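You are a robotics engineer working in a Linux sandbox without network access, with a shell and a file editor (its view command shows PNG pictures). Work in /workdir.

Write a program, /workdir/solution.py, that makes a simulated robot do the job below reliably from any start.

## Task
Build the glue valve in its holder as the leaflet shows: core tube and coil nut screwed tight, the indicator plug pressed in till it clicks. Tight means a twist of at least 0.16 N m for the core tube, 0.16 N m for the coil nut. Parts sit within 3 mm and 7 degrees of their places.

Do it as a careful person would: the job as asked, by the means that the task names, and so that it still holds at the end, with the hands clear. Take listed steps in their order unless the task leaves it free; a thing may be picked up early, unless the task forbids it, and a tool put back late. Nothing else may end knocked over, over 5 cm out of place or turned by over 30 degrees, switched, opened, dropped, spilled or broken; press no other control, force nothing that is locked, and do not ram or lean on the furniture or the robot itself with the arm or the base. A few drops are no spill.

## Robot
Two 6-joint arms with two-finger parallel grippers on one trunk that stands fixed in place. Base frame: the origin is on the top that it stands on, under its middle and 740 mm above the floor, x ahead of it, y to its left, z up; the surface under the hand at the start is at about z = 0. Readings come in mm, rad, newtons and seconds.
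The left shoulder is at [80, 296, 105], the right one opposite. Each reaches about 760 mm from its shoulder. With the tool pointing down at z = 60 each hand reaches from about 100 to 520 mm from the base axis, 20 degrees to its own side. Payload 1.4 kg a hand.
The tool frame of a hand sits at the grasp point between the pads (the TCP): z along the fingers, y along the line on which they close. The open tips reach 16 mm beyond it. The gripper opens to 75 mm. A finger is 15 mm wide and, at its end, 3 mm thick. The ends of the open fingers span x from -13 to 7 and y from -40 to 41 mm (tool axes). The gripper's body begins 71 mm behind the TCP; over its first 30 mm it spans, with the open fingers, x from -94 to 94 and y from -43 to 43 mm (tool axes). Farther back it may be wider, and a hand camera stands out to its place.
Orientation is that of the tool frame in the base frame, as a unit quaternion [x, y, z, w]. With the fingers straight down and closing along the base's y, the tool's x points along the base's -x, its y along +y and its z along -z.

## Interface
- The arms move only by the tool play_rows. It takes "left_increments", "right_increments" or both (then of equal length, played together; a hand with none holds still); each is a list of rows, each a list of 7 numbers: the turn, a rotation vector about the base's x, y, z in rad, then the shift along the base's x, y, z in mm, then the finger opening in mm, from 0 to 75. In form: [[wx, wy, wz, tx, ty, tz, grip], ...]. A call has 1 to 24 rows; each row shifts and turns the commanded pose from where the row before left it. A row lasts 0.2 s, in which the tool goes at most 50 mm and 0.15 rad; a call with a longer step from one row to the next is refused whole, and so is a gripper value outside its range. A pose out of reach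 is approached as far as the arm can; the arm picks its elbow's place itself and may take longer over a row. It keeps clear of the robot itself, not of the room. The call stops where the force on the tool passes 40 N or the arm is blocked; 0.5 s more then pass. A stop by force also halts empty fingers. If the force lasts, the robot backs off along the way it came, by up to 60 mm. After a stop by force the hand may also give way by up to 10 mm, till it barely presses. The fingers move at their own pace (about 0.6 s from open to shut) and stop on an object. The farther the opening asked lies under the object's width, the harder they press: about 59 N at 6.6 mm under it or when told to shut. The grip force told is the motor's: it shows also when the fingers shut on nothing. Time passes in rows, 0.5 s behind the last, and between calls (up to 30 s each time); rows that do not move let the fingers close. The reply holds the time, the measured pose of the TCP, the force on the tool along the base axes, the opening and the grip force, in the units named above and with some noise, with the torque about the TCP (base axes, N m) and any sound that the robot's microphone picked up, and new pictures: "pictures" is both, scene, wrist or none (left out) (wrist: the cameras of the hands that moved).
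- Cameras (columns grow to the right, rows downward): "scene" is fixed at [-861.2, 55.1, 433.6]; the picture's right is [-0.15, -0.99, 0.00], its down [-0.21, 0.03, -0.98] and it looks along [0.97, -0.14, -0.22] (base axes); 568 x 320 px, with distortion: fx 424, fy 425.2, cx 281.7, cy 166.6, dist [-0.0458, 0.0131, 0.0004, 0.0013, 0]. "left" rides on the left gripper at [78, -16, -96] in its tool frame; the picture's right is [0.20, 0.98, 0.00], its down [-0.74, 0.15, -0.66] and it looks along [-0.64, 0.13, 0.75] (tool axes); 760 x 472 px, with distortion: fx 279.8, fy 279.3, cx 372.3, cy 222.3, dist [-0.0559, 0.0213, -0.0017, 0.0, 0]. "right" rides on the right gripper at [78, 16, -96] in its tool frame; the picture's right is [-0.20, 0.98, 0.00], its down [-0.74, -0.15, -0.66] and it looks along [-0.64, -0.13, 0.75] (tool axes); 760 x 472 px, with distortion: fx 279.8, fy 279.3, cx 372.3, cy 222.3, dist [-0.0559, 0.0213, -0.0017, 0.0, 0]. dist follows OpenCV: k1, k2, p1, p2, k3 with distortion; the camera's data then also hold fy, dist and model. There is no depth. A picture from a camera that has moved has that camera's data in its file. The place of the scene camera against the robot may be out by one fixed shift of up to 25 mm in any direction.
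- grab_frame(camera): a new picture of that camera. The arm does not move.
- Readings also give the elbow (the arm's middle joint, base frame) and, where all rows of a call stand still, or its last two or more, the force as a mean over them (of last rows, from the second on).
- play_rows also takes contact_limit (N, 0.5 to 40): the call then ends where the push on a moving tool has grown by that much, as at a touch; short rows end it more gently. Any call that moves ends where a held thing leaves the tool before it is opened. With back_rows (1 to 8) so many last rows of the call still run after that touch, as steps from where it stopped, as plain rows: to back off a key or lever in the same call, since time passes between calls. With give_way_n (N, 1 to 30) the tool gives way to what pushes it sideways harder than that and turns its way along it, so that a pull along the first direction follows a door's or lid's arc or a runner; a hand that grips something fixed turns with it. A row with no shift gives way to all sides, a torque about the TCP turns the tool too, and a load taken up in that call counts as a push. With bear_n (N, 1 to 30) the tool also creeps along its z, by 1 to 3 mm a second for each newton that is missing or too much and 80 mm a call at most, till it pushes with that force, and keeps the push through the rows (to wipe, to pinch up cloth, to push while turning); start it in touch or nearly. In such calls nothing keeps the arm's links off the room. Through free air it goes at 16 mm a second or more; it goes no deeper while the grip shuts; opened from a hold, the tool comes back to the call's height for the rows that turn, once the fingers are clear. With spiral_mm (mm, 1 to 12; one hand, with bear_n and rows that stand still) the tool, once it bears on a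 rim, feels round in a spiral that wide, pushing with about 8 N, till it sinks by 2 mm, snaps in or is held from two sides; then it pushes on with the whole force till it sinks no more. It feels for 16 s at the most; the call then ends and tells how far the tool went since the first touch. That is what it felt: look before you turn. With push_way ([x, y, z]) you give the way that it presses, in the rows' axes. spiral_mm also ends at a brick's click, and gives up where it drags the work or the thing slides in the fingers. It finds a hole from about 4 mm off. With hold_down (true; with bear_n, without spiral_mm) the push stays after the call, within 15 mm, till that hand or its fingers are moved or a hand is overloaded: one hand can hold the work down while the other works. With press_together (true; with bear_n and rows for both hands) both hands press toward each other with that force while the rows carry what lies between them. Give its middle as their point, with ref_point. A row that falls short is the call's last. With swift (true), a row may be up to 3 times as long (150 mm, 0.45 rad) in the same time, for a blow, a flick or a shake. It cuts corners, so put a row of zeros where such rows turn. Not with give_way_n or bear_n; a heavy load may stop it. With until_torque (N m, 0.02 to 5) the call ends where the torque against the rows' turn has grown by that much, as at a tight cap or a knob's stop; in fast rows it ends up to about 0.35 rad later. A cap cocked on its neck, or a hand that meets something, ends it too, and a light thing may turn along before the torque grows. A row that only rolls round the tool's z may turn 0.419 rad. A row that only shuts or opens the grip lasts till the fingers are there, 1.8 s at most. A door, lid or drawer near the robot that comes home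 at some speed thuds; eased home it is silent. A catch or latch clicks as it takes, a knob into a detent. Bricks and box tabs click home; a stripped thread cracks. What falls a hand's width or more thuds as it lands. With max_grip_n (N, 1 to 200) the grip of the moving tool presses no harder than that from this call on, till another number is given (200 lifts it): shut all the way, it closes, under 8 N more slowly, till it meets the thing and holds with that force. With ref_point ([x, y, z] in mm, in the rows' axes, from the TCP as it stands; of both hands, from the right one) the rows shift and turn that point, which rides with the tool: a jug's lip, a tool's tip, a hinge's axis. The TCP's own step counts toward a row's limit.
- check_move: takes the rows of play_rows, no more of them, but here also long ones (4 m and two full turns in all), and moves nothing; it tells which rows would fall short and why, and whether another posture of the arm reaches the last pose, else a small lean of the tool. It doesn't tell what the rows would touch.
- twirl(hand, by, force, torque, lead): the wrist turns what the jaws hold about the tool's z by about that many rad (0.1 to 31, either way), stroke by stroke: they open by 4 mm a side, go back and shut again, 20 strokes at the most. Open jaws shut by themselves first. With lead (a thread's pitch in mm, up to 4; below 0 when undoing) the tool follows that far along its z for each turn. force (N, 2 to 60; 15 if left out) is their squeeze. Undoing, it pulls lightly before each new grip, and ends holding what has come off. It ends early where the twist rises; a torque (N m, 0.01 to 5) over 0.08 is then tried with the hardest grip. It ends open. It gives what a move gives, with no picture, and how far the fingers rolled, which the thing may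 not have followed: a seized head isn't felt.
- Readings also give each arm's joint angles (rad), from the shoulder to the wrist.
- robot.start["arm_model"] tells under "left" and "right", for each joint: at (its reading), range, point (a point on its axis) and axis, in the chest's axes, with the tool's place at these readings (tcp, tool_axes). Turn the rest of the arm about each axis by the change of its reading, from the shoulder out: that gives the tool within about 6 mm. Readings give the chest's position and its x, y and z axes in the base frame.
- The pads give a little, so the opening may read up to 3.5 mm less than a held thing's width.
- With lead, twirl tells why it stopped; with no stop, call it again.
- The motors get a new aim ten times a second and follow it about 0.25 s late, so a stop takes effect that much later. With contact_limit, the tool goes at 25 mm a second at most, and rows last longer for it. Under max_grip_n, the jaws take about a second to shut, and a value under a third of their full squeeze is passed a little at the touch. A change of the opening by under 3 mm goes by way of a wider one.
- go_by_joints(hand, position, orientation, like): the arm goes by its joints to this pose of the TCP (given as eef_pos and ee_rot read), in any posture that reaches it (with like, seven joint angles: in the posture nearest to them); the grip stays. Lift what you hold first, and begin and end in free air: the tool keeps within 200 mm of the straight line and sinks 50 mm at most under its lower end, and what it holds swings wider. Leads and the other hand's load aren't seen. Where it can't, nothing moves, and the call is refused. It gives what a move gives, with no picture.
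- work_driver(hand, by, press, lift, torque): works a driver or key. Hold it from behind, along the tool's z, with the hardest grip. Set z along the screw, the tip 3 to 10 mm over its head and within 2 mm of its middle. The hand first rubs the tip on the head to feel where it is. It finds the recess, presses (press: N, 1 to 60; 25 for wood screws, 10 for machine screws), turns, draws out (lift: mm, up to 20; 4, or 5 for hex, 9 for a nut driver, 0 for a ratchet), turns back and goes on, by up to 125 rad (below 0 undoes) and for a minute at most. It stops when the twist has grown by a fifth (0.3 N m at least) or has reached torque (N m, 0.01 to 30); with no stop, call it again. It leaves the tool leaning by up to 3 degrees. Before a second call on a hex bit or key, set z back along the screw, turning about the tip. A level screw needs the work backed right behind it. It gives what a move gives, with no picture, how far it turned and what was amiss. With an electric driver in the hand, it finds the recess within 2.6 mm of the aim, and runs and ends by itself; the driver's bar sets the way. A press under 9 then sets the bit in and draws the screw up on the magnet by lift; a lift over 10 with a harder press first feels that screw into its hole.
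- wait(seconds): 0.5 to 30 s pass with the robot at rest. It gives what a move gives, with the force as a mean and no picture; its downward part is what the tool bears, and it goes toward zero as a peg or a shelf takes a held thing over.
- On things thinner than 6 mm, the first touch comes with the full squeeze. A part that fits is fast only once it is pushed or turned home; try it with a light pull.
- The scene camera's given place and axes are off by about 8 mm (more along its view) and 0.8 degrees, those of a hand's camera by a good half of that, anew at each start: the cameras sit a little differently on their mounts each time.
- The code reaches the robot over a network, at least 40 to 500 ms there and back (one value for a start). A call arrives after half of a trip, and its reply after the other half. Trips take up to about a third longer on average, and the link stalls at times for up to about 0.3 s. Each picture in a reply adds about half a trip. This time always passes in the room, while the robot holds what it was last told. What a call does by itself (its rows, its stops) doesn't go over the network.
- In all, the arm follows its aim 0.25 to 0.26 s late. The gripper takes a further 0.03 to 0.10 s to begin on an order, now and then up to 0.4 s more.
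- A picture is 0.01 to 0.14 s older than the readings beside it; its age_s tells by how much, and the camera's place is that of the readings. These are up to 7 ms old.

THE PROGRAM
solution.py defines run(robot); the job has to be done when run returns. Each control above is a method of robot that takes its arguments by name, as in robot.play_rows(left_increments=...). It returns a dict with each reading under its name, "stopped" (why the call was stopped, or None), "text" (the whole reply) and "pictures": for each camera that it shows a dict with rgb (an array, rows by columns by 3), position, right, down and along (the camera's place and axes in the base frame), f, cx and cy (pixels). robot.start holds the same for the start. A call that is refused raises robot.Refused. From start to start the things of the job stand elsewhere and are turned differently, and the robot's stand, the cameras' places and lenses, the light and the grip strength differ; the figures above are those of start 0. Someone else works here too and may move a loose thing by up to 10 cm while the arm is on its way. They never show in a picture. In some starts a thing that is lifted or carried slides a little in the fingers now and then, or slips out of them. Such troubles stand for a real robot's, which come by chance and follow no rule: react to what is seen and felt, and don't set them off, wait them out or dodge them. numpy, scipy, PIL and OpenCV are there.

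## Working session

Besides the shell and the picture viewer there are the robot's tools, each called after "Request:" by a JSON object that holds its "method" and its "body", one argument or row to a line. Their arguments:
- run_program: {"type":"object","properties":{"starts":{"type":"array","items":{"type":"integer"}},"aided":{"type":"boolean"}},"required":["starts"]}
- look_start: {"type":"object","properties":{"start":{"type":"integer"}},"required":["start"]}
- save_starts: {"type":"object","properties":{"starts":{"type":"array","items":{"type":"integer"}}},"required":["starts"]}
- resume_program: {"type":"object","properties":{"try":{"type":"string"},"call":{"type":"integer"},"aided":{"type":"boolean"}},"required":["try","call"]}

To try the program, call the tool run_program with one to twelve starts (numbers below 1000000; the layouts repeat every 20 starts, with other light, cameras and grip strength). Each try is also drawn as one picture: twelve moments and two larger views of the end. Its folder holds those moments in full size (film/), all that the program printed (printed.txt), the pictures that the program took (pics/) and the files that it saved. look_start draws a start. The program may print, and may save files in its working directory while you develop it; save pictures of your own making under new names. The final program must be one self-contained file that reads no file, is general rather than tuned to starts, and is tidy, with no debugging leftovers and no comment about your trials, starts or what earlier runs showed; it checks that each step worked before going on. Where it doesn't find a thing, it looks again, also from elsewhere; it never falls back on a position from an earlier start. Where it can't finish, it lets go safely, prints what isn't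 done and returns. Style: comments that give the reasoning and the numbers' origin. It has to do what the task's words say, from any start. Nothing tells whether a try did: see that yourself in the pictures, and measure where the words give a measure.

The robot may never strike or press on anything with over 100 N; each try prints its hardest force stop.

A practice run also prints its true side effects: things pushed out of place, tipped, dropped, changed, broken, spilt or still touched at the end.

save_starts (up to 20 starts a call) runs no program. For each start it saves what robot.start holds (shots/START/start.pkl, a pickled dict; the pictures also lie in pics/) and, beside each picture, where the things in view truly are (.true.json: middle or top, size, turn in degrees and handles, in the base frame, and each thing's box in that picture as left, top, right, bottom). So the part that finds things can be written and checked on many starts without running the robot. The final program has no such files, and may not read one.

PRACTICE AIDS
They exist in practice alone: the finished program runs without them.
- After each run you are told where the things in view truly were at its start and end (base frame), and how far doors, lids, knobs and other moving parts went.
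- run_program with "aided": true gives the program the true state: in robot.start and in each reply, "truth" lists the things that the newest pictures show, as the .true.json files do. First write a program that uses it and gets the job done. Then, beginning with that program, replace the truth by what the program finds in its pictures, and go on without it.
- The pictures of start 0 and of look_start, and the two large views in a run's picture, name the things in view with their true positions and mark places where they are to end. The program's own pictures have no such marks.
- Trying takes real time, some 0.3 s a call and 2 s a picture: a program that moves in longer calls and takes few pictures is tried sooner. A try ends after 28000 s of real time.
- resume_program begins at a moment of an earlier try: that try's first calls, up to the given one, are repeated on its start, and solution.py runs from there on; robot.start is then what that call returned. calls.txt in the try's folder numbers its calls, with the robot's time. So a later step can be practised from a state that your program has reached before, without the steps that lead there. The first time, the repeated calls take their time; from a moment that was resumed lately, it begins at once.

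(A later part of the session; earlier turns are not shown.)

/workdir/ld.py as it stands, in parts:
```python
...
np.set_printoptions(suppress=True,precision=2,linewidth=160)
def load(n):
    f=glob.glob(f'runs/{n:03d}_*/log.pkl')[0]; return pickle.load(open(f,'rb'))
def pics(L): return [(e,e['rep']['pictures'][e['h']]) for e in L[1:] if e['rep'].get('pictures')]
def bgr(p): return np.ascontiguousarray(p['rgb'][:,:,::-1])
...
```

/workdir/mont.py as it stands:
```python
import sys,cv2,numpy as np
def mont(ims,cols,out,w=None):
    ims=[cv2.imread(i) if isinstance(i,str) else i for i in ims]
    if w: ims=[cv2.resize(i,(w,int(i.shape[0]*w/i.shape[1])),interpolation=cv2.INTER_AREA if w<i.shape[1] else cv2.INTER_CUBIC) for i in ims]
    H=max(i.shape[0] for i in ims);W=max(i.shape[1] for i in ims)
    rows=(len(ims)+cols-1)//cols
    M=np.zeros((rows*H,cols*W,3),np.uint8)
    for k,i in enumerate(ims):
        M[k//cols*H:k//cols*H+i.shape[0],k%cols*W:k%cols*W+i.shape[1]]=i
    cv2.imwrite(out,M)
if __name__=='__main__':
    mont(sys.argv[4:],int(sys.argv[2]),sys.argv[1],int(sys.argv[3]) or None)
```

Request:
{"method": "run_program", "body": {
  "starts": [10,11,12,13,14,15,16,17,18,19],
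  "aided": true
}}

```text
start 10: the program ran to its end; ended at 36 s after 16 calls; force stops 0; side effects: none; picture: runs/009_start10/film.png
truly, at the start (base frame, mm): valve body middle [193.0, 139.0, 18.0], turned -89.0 degrees; brass nozzle middle [384.0, 81.0, 15.0], turned 133.0 degrees; armature needle middle [260.0, 59.0, 6.0], turned 123.0 degrees; return spring middle [435.0, 222.0, 33.0], turned -115.0 degrees; round coil middle [316.0, -286.0, 18.0], turned 32.0 degrees; core tube middle [311.0, -96.0, 33.0], turned 117.0 degrees; coil nut middle [250.0, 114.0, 8.0], turned -102.0 degrees; indicator plug middle [416.0, 182.0, 39.0], turned -115.0 degrees; valve parts block middle [444.0, 242.0, 15.0], turned -115.0 degrees; grease tub middle [680.0, -300.0, 37.0], turned -90.0 degrees; clogged element middle [365.0, -610.0, 32.0], turned -90.0 degrees; shim carton middle [680.0, 450.0, 26.0], turned -90.0 degrees; leaflet middle [624.0, 29.0, 133.0], turned -92.0 degrees
truly, at the end (base frame, mm): valve body middle [193.0, 139.0, 18.0], turned -89.0 degrees; brass nozzle middle [384.0, 81.0, 15.0], turned 133.0 degrees; armature needle middle [260.0, 59.0, 6.0], turned 123.0 degrees; return spring middle [435.0, 222.0, 33.0], turned -115.0 degrees; round coil middle [316.0, -286.0, 18.0], turned 32.0 degrees; core tube middle [311.0, -96.0, 33.0], turned 117.0 degrees; coil nut middle [250.0, 114.0, 8.0], turned -102.0 degrees; indicator plug middle [416.0, 182.0, 39.0], turned -115.0 degrees; valve parts block middle [444.0, 242.0, 15.0], turned -115.0 degrees; clogged element middle [365.0, -610.0, 32.0], turned -90.0 degrees; grease tub middle [680.0, -300.0, 37.0], turned -90.0 degrees

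start 11: the program ran to its end; ended at 34 s after 16 calls; force stops 0; side effects: none; picture: runs/009_start11/film.png
truly, at the start (base frame, mm): valve body middle [543.0, 145.0, 18.0], turned 22.0 degrees; brass nozzle middle [256.0, -30.0, 17.0], turned -95.0 degrees; armature needle middle [247.0, -158.0, 6.0], turned 97.0 degrees; return spring middle [448.0, -5.0, 33.0], turned -75.0 degrees; round coil middle [478.0, -227.0, 18.0], turned -50.0 degrees; core tube middle [341.0, -344.0, 33.0], turned -14.0 degrees; coil nut middle [455.0, -292.0, 8.0], turned -6.0 degrees; indicator plug middle [459.0, -48.0, 39.0], turned -75.0 degrees; leaflet middle [634.0, -170.0, 133.0], turned -90.0 degrees; valve parts block middle [443.0, 16.0, 15.0], turned -75.0 degrees; shim carton middle [680.0, 250.0, 26.0], turned -90.0 degrees
truly, at the end (base frame, mm): valve body middle [543.0, 145.0, 18.0], turned 22.0 degrees; brass nozzle middle [256.0, -30.0, 17.0], turned -95.0 degrees; armature needle middle [247.0, -158.0, 6.0], turned 97.0 degrees; return spring middle [448.0, -5.0, 33.0], turned -75.0 degrees; round coil middle [478.0, -227.0, 18.0], turned -50.0 degrees; core tube middle [341.0, -344.0, 33.0], turned -14.0 degrees; coil nut middle [455.0, -292.0, 8.0], turned -6.0 degrees; indicator plug middle [459.0, -48.0, 39.0], turned -75.0 degrees; valve parts block middle [443.0, 16.0, 15.0], turned -75.0 degrees; leaflet middle [634.0, -170.0, 133.0], turned -90.0 degrees; exchange valve middle [295.0, 720.0, 23.0], turned -90.0 degrees; shim carton middle [680.0, 250.0, 26.0], turned -90.0 degrees

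start 12: the program ran to its end; ended at 34 s after 16 calls; force stops 0; side effects: none; picture: runs/009_start12/film.png
truly, at the start (base frame, mm): valve body middle [255.0, -168.0, 18.0], turned 26.0 degrees; brass nozzle middle [210.0, -15.0, 17.0], turned 115.0 degrees; armature needle middle [143.0, 248.0, 6.0], turned -58.0 degrees; round coil middle [488.0, -172.0, 18.0], turned -136.0 degrees; core tube middle [189.0, -64.0, 33.0], turned 34.0 degrees; coil nut middle [258.0, -340.0, 8.0], turned 151.0 degrees; indicator plug middle [281.0, 64.0, 39.0], turned -25.0 degrees; shim carton middle [233.0, 445.0, 26.0], turned -45.0 degrees; valve parts block middle [222.0, 91.0, 15.0], turned -25.0 degrees; leaflet middle [498.0, 116.0, 133.0], turned -45.0 degrees; grease tub middle [764.0, -85.0, 37.0], turned -45.0 degrees; clogged element middle [760.0, -527.0, 32.0], turned -45.0 degrees
truly, at the end (base frame, mm): valve body middle [255.0, -168.0, 18.0], turned 26.0 degrees; brass nozzle middle [210.0, -15.0, 17.0], turned 115.0 degrees; armature needle middle [143.0, 248.0, 6.0], turned -58.0 degrees; round coil middle [488.0, -172.0, 18.0], turned -136.0 degrees; core tube middle [189.0, -64.0, 33.0], turned 34.0 degrees; coil nut middle [258.0, -340.0, 8.0], turned 151.0 degrees; shim carton middle [233.0, 445.0, 26.0], turned -45.0 degrees; valve parts block middle [222.0, 91.0, 15.0], turned -25.0 degrees; leaflet middle [498.0, 116.0, 133.0], turned -45.0 degrees

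start 13: the program ran to its end; ended at 33 s after 16 calls; force stops 0; side effects: none; picture: runs/009_start13/film.png
truly, at the start (base frame, mm): valve body middle [434.0, 285.0, 18.0], turned 98.0 degrees; armature needle middle [451.0, 189.0, 6.0], turned 174.0 degrees; return spring middle [312.0, 315.0, 33.0], turned -93.0 degrees; round coil middle [422.0, 11.0, 18.0], turned 117.0 degrees; core tube middle [489.0, 70.0, 33.0], turned 72.0 degrees; coil nut middle [423.0, -88.0, 8.0], turned -26.0 degrees; indicator plug middle [310.0, 271.0, 39.0], turned -93.0 degrees; valve parts block middle [313.0, 336.0, 15.0], turned -93.0 degrees; clogged element middle [365.0, -510.0, 32.0], turned -90.0 degrees; leaflet middle [634.0, 130.0, 133.0], turned -90.0 degrees; grease tub middle [680.0, -200.0, 37.0], turned -90.0 degrees; shim carton middle [680.0, 550.0, 26.0], turned -90.0 degrees; filter cover middle [345.0, -710.0, 89.0], turned -90.0 degrees
truly, at the end (base frame, mm): valve body middle [434.0, 285.0, 18.0], turned 98.0 degrees; armature needle middle [451.0, 189.0, 6.0], turned 174.0 degrees; return spring middle [312.0, 315.0, 33.0], turned -93.0 degrees; round coil middle [422.0, 11.0, 18.0], turned 117.0 degrees; core tube middle [489.0, 70.0, 33.0], turned 72.0 degrees; coil nut middle [423.0, -88.0, 8.0], turned -26.0 degrees; indicator plug middle [310.0, 271.0, 39.0], turned -93.0 degrees; valve parts block middle [313.0, 336.0, 15.0], turned -93.0 degrees; clogged element middle [365.0, -510.0, 32.0], turned -90.0 degrees; leaflet middle [634.0, 130.0, 133.0], turned -90.0 degrees; filter cover middle [345.0, -710.0, 89.0], turned -90.0 degrees

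start 14: the program ran to its end; ended at 35 s after 16 calls; force stops 0; side effects: none; picture: runs/009_start14/film.png
truly, at the start (base frame, mm): valve body middle [414.0, -214.0, 18.0], turned -35.0 degrees; brass nozzle middle [487.0, 179.0, 17.0], turned 61.0 degrees; armature needle middle [568.0, 155.0, 6.0], turned -140.0 degrees; return spring middle [336.0, 119.0, 33.0], turned -105.0 degrees; round coil middle [160.0, -101.0, 18.0], turned 118.0 degrees; core tube middle [316.0, -177.0, 33.0], turned -67.0 degrees; coil nut middle [261.0, -22.0, 8.0], turned 74.0 degrees; indicator plug middle [325.0, 77.0, 39.0], turned -105.0 degrees; valve parts block middle [341.0, 141.0, 15.0], turned -105.0 degrees; leaflet middle [622.0, -118.0, 133.0], turned -92.0 degrees; shim carton middle [680.0, 350.0, 26.0], turned -90.0 degrees; grease tub middle [680.0, -400.0, 37.0], turned -90.0 degrees; clogged element middle [365.0, -710.0, 32.0], turned -90.0 degrees
truly, at the end (base frame, mm): valve body middle [414.0, -214.0, 18.0], turned -35.0 degrees; brass nozzle middle [487.0, 179.0, 17.0], turned 61.0 degrees; armature needle middle [568.0, 155.0, 6.0], turned -140.0 degrees; return spring middle [336.0, 119.0, 33.0], turned -105.0 degrees; round coil middle [160.0, -101.0, 18.0], turned 118.0 degrees; core tube middle [316.0, -177.0, 33.0], turned -67.0 degrees; coil nut middle [261.0, -22.0, 8.0], turned 74.0 degrees; indicator plug middle [325.0, 77.0, 39.0], turned -105.0 degrees; valve parts block middle [341.0, 141.0, 15.0], turned -105.0 degrees; leaflet middle [622.0, -118.0, 133.0], turned -92.0 degrees; clogged element middle [365.0, -710.0, 32.0], turned -90.0 degrees; shim carton middle [680.0, 350.0, 26.0], turned -90.0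 degrees

start 15: the program ran to its end; ended at 33 s after 16 calls; force stops 0; side effects: none; picture: runs/009_start15/film.png
truly, at the start (base frame, mm): valve body middle [473.0, 92.0, 18.0], turned -57.0 degrees; brass nozzle middle [485.0, 174.0, 17.0], turned -168.0 degrees; armature needle middle [224.0, -30.0, 6.0], turned 79.0 degrees; return spring middle [394.0, 191.0, 33.0], turned -84.0 degrees; round coil middle [129.0, -122.0, 18.0], turned -160.0 degrees; core tube middle [398.0, -227.0, 33.0], turned -77.0 degrees; coil nut middle [476.0, -55.0, 8.0], turned 17.0 degrees; indicator plug middle [398.0, 148.0, 39.0], turned -84.0 degrees; valve parts block middle [391.0, 213.0, 15.0], turned -84.0 degrees; grease tub middle [680.0, -300.0, 37.0], turned -90.0 degrees; clogged element middle [365.0, -610.0, 32.0], turned -90.0 degrees; shim carton middle [680.0, 450.0, 26.0], turned -90.0 degrees; leaflet middle [626.0, -3.0, 133.0], turned -92.0 degrees
truly, at the end (base frame, mm): valve body middle [473.0, 92.0, 18.0], turned -57.0 degrees; brass nozzle middle [485.0, 174.0, 17.0], turned -168.0 degrees; armature needle middle [224.0, -30.0, 6.0], turned 79.0 degrees; return spring middle [394.0, 191.0, 33.0], turned -84.0 degrees; round coil middle [129.0, -122.0, 18.0], turned -160.0 degrees; core tube middle [398.0, -227.0, 33.0], turned -77.0 degrees; coil nut middle [476.0, -55.0, 8.0], turned 17.0 degrees; indicator plug middle [398.0, 148.0, 39.0], turned -84.0 degrees; valve parts block middle [391.0, 213.0, 15.0], turned -84.0 degrees; clogged element middle [365.0, -610.0, 32.0], turned -90.0 degrees; grease tub middle [680.0, -300.0, 37.0], turned -90.0 degrees

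start 16: the program ran to its end; ended at 39 s after 16 calls; force stops 0; side effects: none; picture: runs/009_start16/film.png
truly, at the start (base frame, mm): valve body middle [437.0, -12.0, 18.0], turned 34.0 degrees; brass nozzle middle [210.0, 220.0, 17.0], turned 152.0 degrees; armature needle middle [375.0, -85.0, 6.0], turned 179.0 degrees; return spring middle [389.0, 223.0, 33.0], turned -72.0 degrees; round coil middle [174.0, -147.0, 18.0], turned 169.0 degrees; coil nut middle [250.0, 134.0, 8.0], turned -86.0 degrees; indicator plug middle [403.0, 181.0, 39.0], turned -72.0 degrees; valve parts block middle [383.0, 244.0, 15.0], turned -72.0 degrees; grease tub middle [630.0, -300.0, 37.0], turned -90.0 degrees; shim carton middle [630.0, 450.0, 26.0], turned -90.0 degrees; leaflet middle [584.0, 30.0, 133.0], turned -90.0 degrees; clogged element middle [315.0, -610.0, 32.0], turned -90.0 degrees
truly, at the end (base frame, mm): valve body middle [437.0, -12.0, 18.0], turned 34.0 degrees; brass nozzle middle [210.0, 220.0, 17.0], turned 152.0 degrees; armature needle middle [375.0, -85.0, 6.0], turned 179.0 degrees; return spring middle [389.0, 223.0, 33.0], turned -72.0 degrees; round coil middle [174.0, -147.0, 18.0], turned 169.0 degrees; core tube middle [322.0, -77.0, 33.0], turned -43.0 degrees; coil nut middle [250.0, 134.0, 8.0], turned -86.0 degrees; indicator plug middle [403.0, 181.0, 39.0], turned -72.0 degrees; valve parts block middle [383.0, 244.0, 15.0], turned -72.0 degrees; clogged element middle [315.0, -610.0, 32.0], turned -90.0 degrees; grease tub middle [630.0, -300.0, 37.0], turned -90.0 degrees; shim carton middle [630.0, 450.0, 26.0], turned -90.0 degrees; leaflet middle [584.0, 30.0, 133.0], turned -90.0 degrees

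start 17: the program ran to its end; ended at 39 s after 16 calls; force stops 0; side effects: none; picture: runs/009_start17/film.png
truly, at the start (base frame, mm): valve body middle [202.0, -3.0, 18.0], turned -176.0 degrees; brass nozzle middle [441.0, 25.0, 17.0], turned 56.0 degrees; armature needle middle [225.0, 61.0, 6.0], turned -86.0 degrees; return spring middle [229.0, 198.0, 33.0], turned -107.0 degrees; round coil middle [369.0, -182.0, 18.0], turned -166.0 degrees; core tube middle [220.0, -99.0, 33.0], turned -29.0 degrees; coil nut middle [358.0, 101.0, 8.0], turned 34.0 degrees; indicator plug middle [216.0, 156.0, 39.0], turned -107.0 degrees; valve parts block middle [235.0, 220.0, 15.0], turned -107.0 degrees; grease tub middle [630.0, -350.0, 37.0], turned -90.0 degrees; shim carton middle [630.0, 400.0, 26.0], turned -90.0 degrees; leaflet middle [584.0, -20.0, 133.0], turned -90.0 degrees
truly, at the end (base frame, mm): valve body middle [202.0, -3.0, 18.0], turned -176.0 degrees; brass nozzle middle [441.0, 25.0, 17.0], turned 56.0 degrees; armature needle middle [225.0, 61.0, 6.0], turned -86.0 degrees; return spring middle [229.0, 198.0, 33.0], turned -107.0 degrees; round coil middle [369.0, -182.0, 18.0], turned -166.0 degrees; core tube middle [220.0, -99.0, 33.0], turned -29.0 degrees; coil nut middle [358.0, 101.0, 8.0], turned 34.0 degrees; indicator plug middle [216.0, 156.0, 39.0], turned -107.0 degrees; valve parts block middle [235.0, 220.0, 15.0], turned -107.0 degrees; clogged element middle [315.0, -660.0, 32.0], turned -90.0 degrees; grease tub middle [630.0, -350.0, 37.0], turned -90.0 degrees; shim carton middle [630.0, 400.0, 26.0], turned -90.0 degrees; leaflet middle [584.0, -20.0, 133.0], turned -90.0 degrees

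start 18: the program ran to its end; ended at 35 s after 16 calls; force stops 0; side effects: none; picture: runs/009_start18/film.png
truly, at the start (base frame, mm): valve body middle [264.0, 373.0, 18.0], turned 178.0 degrees; brass nozzle middle [343.0, 267.0, 17.0], turned 86.0 degrees; armature needle middle [408.0, -2.0, 6.0], turned 31.0 degrees; return spring middle [391.0, 371.0, 33.0], turned -76.0 degrees; round coil middle [537.0, -117.0, 18.0], turned -43.0 degrees; core tube middle [243.0, 178.0, 33.0], turned 84.0 degrees; coil nut middle [218.0, 102.0, 8.0], turned -107.0 degrees; indicator plug middle [401.0, 329.0, 39.0], turned -76.0 degrees; valve parts block middle [385.0, 393.0, 15.0], turned -76.0 degrees; clogged element middle [365.0, -510.0, 32.0], turned -90.0 degrees; leaflet middle [601.0, 162.0, 133.0], turned -89.0 degrees; grease tub middle [680.0, -200.0, 37.0], turned -90.0 degrees; filter cover middle [345.0, -710.0, 89.0], turned -90.0 degrees
truly, at the end (base frame, mm): valve body middle [264.0, 373.0, 18.0], turned 178.0 degrees; brass nozzle middle [343.0, 267.0, 17.0], turned 86.0 degrees; armature needle middle [408.0, -2.0, 6.0], turned 31.0 degrees; return spring middle [391.0, 371.0, 33.0], turned -76.0 degrees; round coil middle [537.0, -117.0, 18.0], turned -43.0 degrees; core tube middle [243.0, 178.0, 33.0], turned 84.0 degrees; coil nut middle [218.0, 102.0, 8.0], turned -107.0 degrees; indicator plug middle [401.0, 329.0, 39.0], turned -76.0 degrees; valve parts block middle [385.0, 393.0, 15.0], turned -76.0 degrees; clogged element middle [365.0, -510.0, 32.0], turned -90.0 degrees; leaflet middle [601.0, 162.0, 133.0], turned -89.0 degrees; filter cover middle [345.0, -710.0, 89.0], turned -90.0 degrees

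start 19: the program ran to its end; ended at 32 s after 16 calls; force stops 0; side effects: none; picture: runs/009_start19/film.png
truly, at the start (base frame, mm): valve body middle [323.0, 172.0, 18.0], turned -7.0 degrees; armature needle middle [366.0, 354.0, 6.0], turned 158.0 degrees; return spring middle [460.0, 205.0, 33.0], turned -68.0 degrees; round coil middle [350.0, -128.0, 18.0], turned -93.0 degrees; core tube middle [203.0, 135.0, 33.0], turned 150.0 degrees; coil nut middle [289.0, 118.0, 8.0], turned -161.0 degrees; indicator plug middle [476.0, 164.0, 39.0], turned -68.0 degrees; valve parts block middle [451.0, 225.0, 15.0], turned -68.0 degrees; grease tub middle [680.0, -300.0, 37.0], turned -90.0 degrees; clogged element middle [365.0, -610.0, 32.0], turned -90.0 degrees; shim carton middle [680.0, 450.0, 26.0], turned -90.0 degrees; leaflet middle [624.0, 27.0, 133.0], turned -91.0 degrees
truly, at the end (base frame, mm): valve body middle [323.0, 172.0, 18.0], turned -7.0 degrees; armature needle middle [366.0, 354.0, 6.0], turned 158.0 degrees; return spring middle [460.0, 205.0, 33.0], turned -68.0 degrees; round coil middle [350.0, -128.0, 18.0], turned -93.0 degrees; core tube middle [203.0, 135.0, 33.0], turned 150.0 degrees; coil nut middle [289.0, 118.0, 8.0], turned -161.0 degrees; indicator plug middle [476.0, 164.0, 39.0], turned -68.0 degrees; valve parts block middle [451.0, 225.0, 15.0], turned -68.0 degrees; clogged element middle [365.0, -610.0, 32.0], turned -90.0 degrees; grease tub middle [680.0, -300.0, 37.0], turned -90.0 degrees
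```

```bash
cd /workdir
sed -i 's|^def load(n):|def load(n,s="*"):|; s|runs/{n:03d}_\*/log.pkl|runs/{n:03d}_start{s}/log.pkl|' ld.py; python3 -c "
from ld import *
P=pics(load(8,1))
mont([cv2.rotate(bgr(p),cv2.ROTATE_180) for e,p in P[12:]],2,'v/a.png',700)
P=pics(load(9,12))
mont([cv2.rotate(bgr(p),cv2.ROTATE_180) for e,p in P],3,'v/b.png',500)
"
```

```text
(no output)
```

View /workdir/v/a.png

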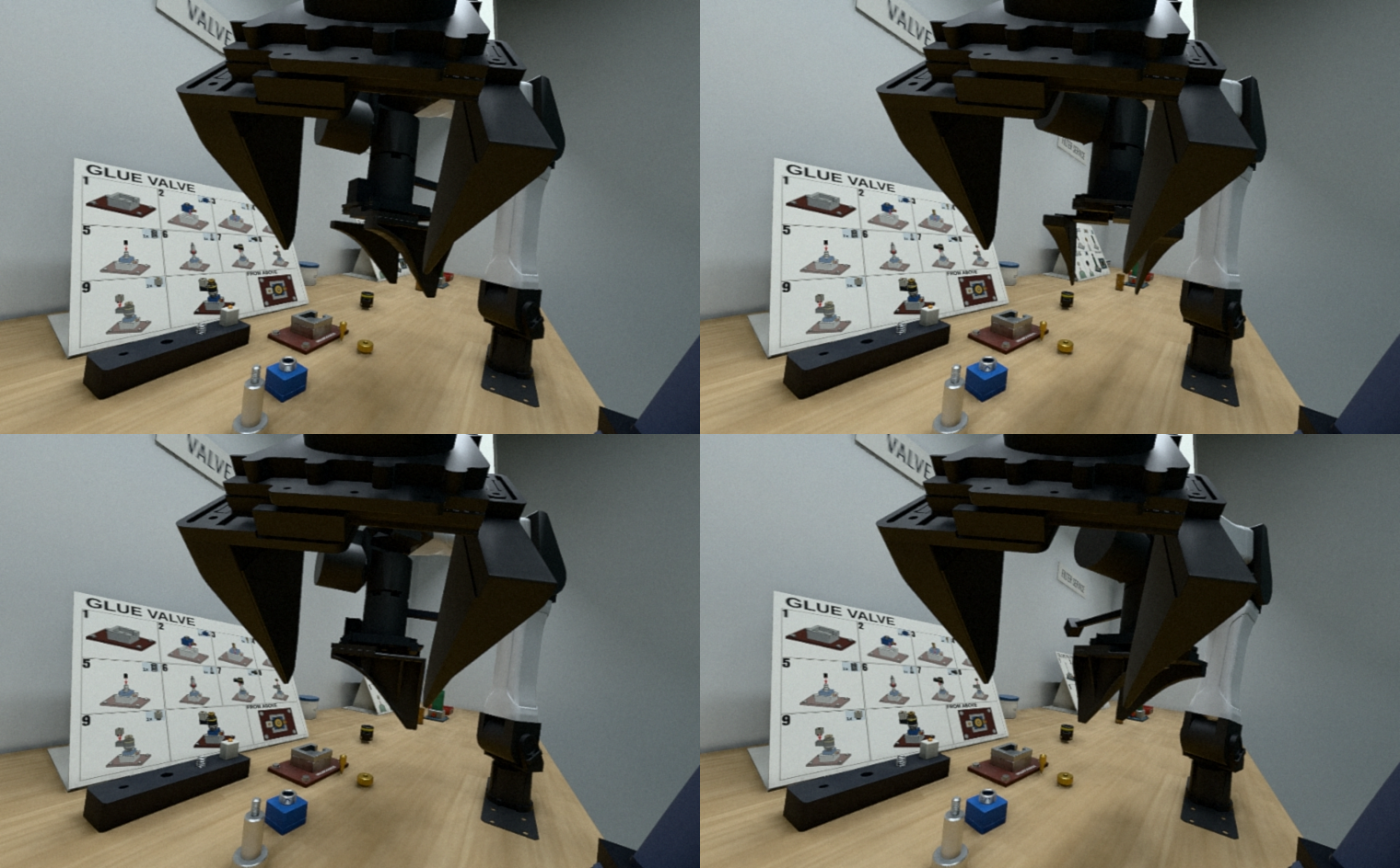

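View /workdir/v/b.png

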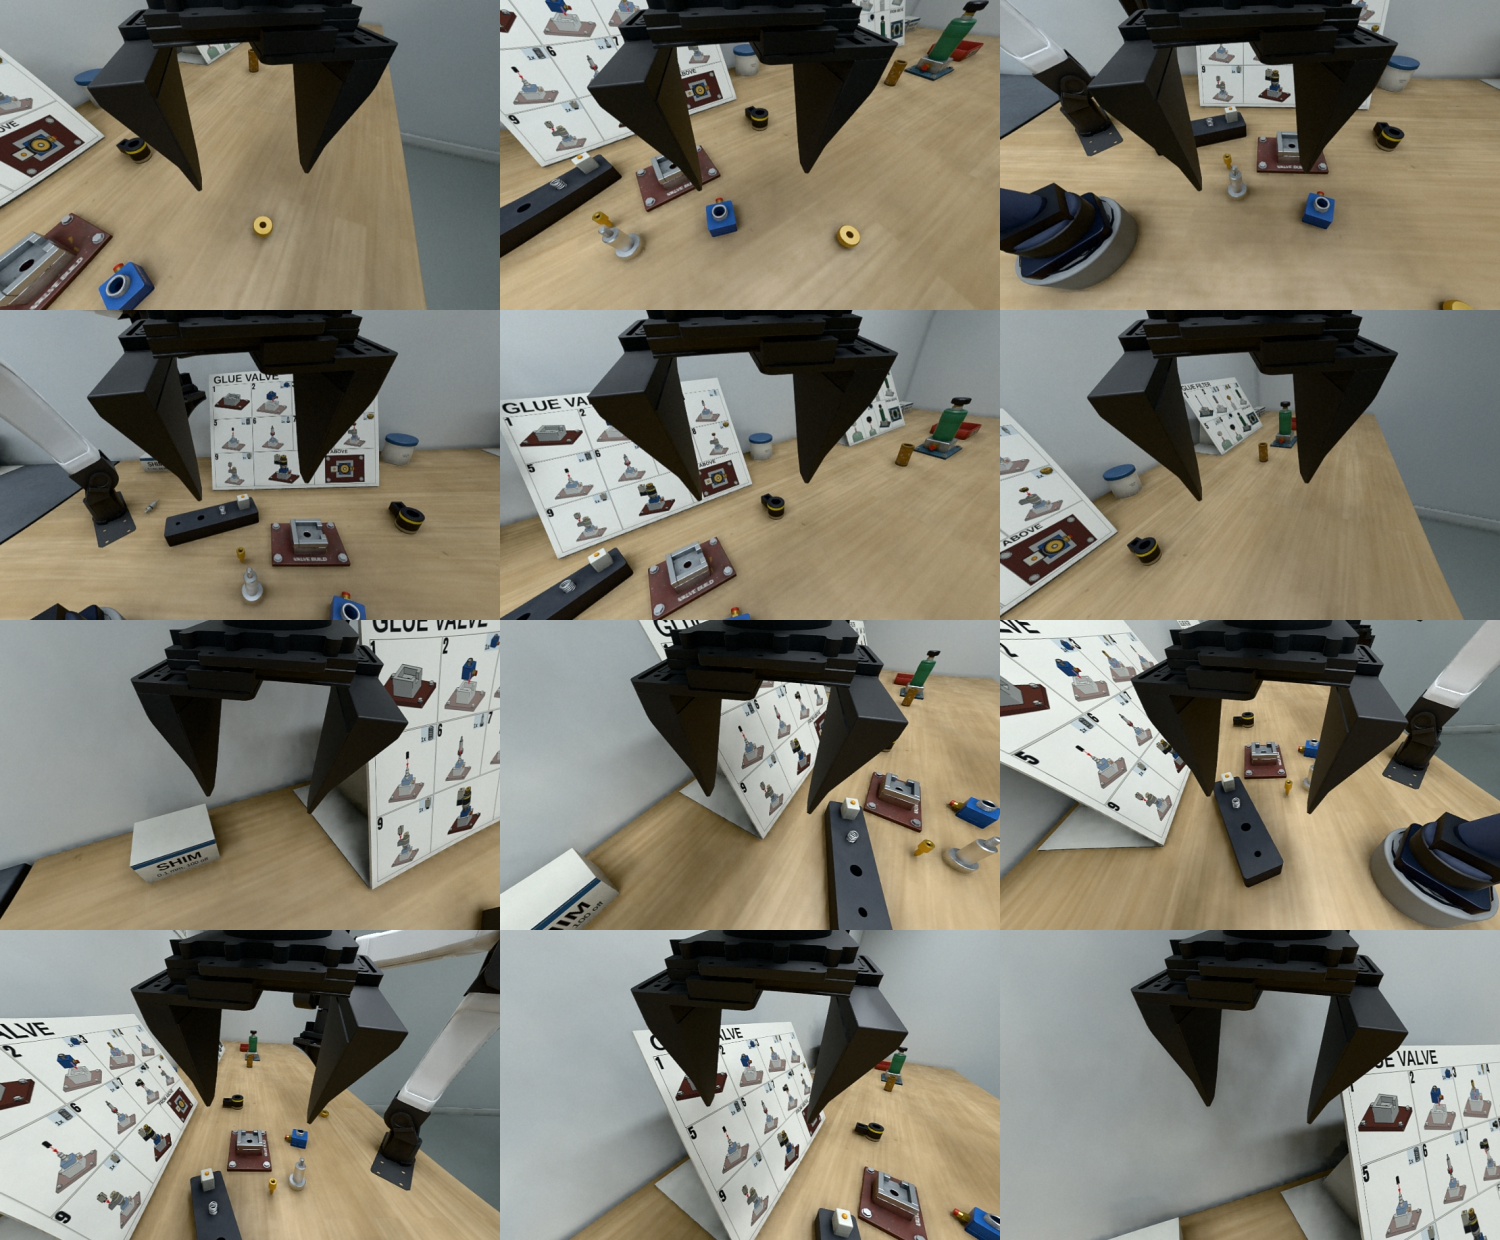

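```bash
cd /workdir && ls && ls dev runs && cat dev/kin.py dev/base1.py
```

```text
dev
ld.py
mont.py
pics
runs
shots
solution.py
start0
t1.py
t10.py
t11.py
t2.py
t3.py
t4.py
t5.py
t6.py
t7.py
t8.py
t9.py
tab.py
v
dev:
base0.py
base1.py
geo.py
kin.py

runs:
002_start1
003_start1
004_start1
005_start1
006_start1
007_start1
008_start0
008_start1
008_start2
008_start3
008_start4
008_start5
008_start6
008_start7
008_start8
008_start9
009_start10
009_start11
009_start12
009_start13
009_start14
009_start15
009_start16
009_start17
009_start18
009_start19
import numpy as np
from scipy.spatial.transform import Rotation as Rot
def rotv(v):
    v=np.asarray(v,float); a=np.linalg.norm(v)
    if a<1e-12: return np.eye(3)
    k=v/a; K=np.array([[0,-k[2],k[1]],[k[2],0,-k[0]],[-k[1],k[0],0]])
    return np.eye(3)+np.sin(a)*K+(1-np.cos(a))*K@K
def logr(R): return Rot.from_matrix(R).as_rotvec()
J=[0,1,3,4,5,6]
class Arm:
    def __init__(s,m,chest):
        s.at=np.array(m['at'])[J]; s.rng=np.array(m['range'])[J]
        s.pt=np.array(m['point'])[J]+chest; s.ax=np.array(m['axis'])[J]; s.ax/=np.linalg.norm(s.ax,axis=1)[:,None]
        s.p0=np.array(m['tcp'])+chest; s.R0=Rot.from_matrix(np.array(m['tool_axes']).T).as_matrix()
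    def fk(s,q,jac=False):
        R=np.eye(3); t=np.zeros(3); A=[];P=[]
        for i in range(6):
            A.append(R@s.ax[i]); P.append(R@s.pt[i]+t)
            Ri=rotv(s.ax[i]*(q[i]-s.at[i])); t=t+R@(s.pt[i]-Ri@s.pt[i]); R=R@Ri
        p=R@s.p0+t; Rt=R@s.R0
        if not jac: return p,Rt
        A=np.array(A);P=np.array(P)
        return p,Rt,np.vstack([np.cross(A,p-P).T,A.T]),P,A
    def ik(s,p,R,q=None):
        q=s.at.copy() if q is None else np.array(q,float)
        for _ in range(40):
            pc,Rc,Jm,_,_=s.fk(q,True)
            e=np.r_[p-pc,200*logr(R@Rc.T)]; Jm[3:]*=200
            if np.abs(e).max()<.02: return q
            d=np.linalg.solve(Jm.T@Jm+25*np.eye(6),Jm.T@e)
            q+=d*min(1,.4/np.abs(d).max())
        return None
    def margin(s,q): return -9 if q is None else min((q-s.rng[:,0]).min(),(s.rng[:,1]-q).min())
import cv2, pickle, os, time, sys
DOWN=np.diag([-1.,1,-1])
def Rz(a): return rotv([0,0,np.radians(a)])
def Ry(a): return rotv([0,np.radians(a),0])
def Rx(a): return rotv([np.radians(a),0,0])
np.set_printoptions(suppress=True,precision=2,linewidth=160)
SH={'left':np.array([60.,300]),'right':np.array([60.,-300])}
class X:
    def __init__(s,robot):
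        s.r=robot; s.last=robot.start; s.cmd={}; s.grip={}; s.log=[dict(start=True,rep=robot.start)]; s.arm={}; s.t0=time.time()
        for h in('left','right'):
            s.cmd[h]=s.pose(h); s.grip[h]=75.
            s.arm[h]=Arm(robot.start['arm_model'][h],np.array(robot.start['chest position']))
    def pose(s,h):
        return np.array(s.last[h+'_eef_pos'],float),Rot.from_quat(s.last[h+'_ee_rot']).as_matrix()
    def q(s,h): return np.array(s.last[h+'_joint angles'])[J]
    def ok(s,h,p,R,m=.04): return s.arm[h].margin(s.arm[h].ik(np.array(p,float),R))>m
    def play(s,h,way,pictures=None,hold=0,tag=None,quiet=False,**kw):
        p0,R0=s.cmd[h]; rows=[]
        for p,R in way:
            rows.append([*logr(R@R0.T),*(p-p0),s.grip[h]]); p0,R0=p,R
        rows+=[[0]*6+[s.grip[h]]]*hold
        rows=[[float(x) for x in r] for r in rows]
        while rows:
            a={h+'_increments':rows[:24]}; rows=rows[24:]
            if pictures and not rows: a['pictures']=pictures
            s.last=s.r.play_rows(**a,**kw)
            if s.last['stopped']: break
        s.cmd[h]=(p0,R0)
        pm,Rm=s.pose(h)
        if not quiet or s.last['stopped']: print(tag,h,'cmd',p0.round(1),'err',(pm-p0).round(1),np.degrees(logr(Rm@R0.T)).round(2),'F',s.last[h+'_force'],s.last['stopped'],'t',s.last['time_s'],round(time.time()-s.t0))
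        s.log.append(dict(h=h,cmd=s.cmd[h],tag=tag,rep=s.last))
        if s.last['stopped']: s.cmd[h]=(pm,Rm)
        return s.last
    def line(s,a,b,step=30,astep=.14):
        w=logr(b[1]@a[1].T); d=b[0]-a[0]
        n=int(max(1,np.ceil(np.linalg.norm(d)/step),np.ceil(np.linalg.norm(w)/astep)))
        return [(a[0]+d*k/n,rotv(w*k/n)@a[1]) for k in range(1,n+1)]
    def go(s,h,p,R=None,grip=None,step=30,**kw):
        if R is None: R=s.cmd[h][1]
        if grip is not None: s.grip[h]=grip
        way=s.line(s.cmd[h],(np.array(p,float),R),step)
        if not all(s.ok(h,*w,0.005) for w in way): print('UNREACHABLE',p); return None
        return s.play(h,way,**kw)
    def jgo(s,h,p,R,zs=105,**kw):
        "up, over by joints, down"
        A=s.arm[h]; p=np.array(p,float); p0,R0=s.cmd[h]
        if not s.ok(h,p,R): print('UNREACHABLE',kw.get('tag'),p); return None
        a=(np.r_[p0[:2],max(p0[2],zs)],R0); b=(np.r_[p[:2],max(p[2],zs)],R)
        if not(s.ok(h,*a,.005) and s.ok(h,*b,.005)): print('UNREACHABLE up',kw.get('tag'),p); return None
        qa,qb=A.ik(*a),A.ik(*b)
        n=2
        while True:
            mid=[A.fk(qa+(qb-qa)*k/n) for k in range(1,n+1)]
            w=[a]+mid
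            if all(np.linalg.norm(u[0]-v[0])<35 and np.linalg.norm(logr(u[1]@v[1].T))<.14 for u,v in zip(w,w[1:])): break
            n+=1
        return s.play(h,s.line((p0,R0),a)+mid+s.line(b,(p,R)),**kw)
    def save(s,name='log.pkl'):
        pickle.dump(s.log,open(name,'wb'))
def azim(h,p): d=np.array(p[:2])-SH[h]; return np.degrees(np.arctan2(d[1],d[0]))
def view(h,target,roll,pitch,dist,up=18):
    "pose which has the target dist from the camera, up degrees above the optical axis"
    R=Rz(azim(h,target)+roll)@Ry(-pitch)@DOWN
    cam=np.array([78,16 if h=='right' else -16,-96.]); a=np.radians(40-up)
    d=np.array([-np.sin(a),-cam[1]/125,np.cos(a)]); d/=np.linalg.norm(d)
    return np.array(target)-R@(cam+d*dist),R
```

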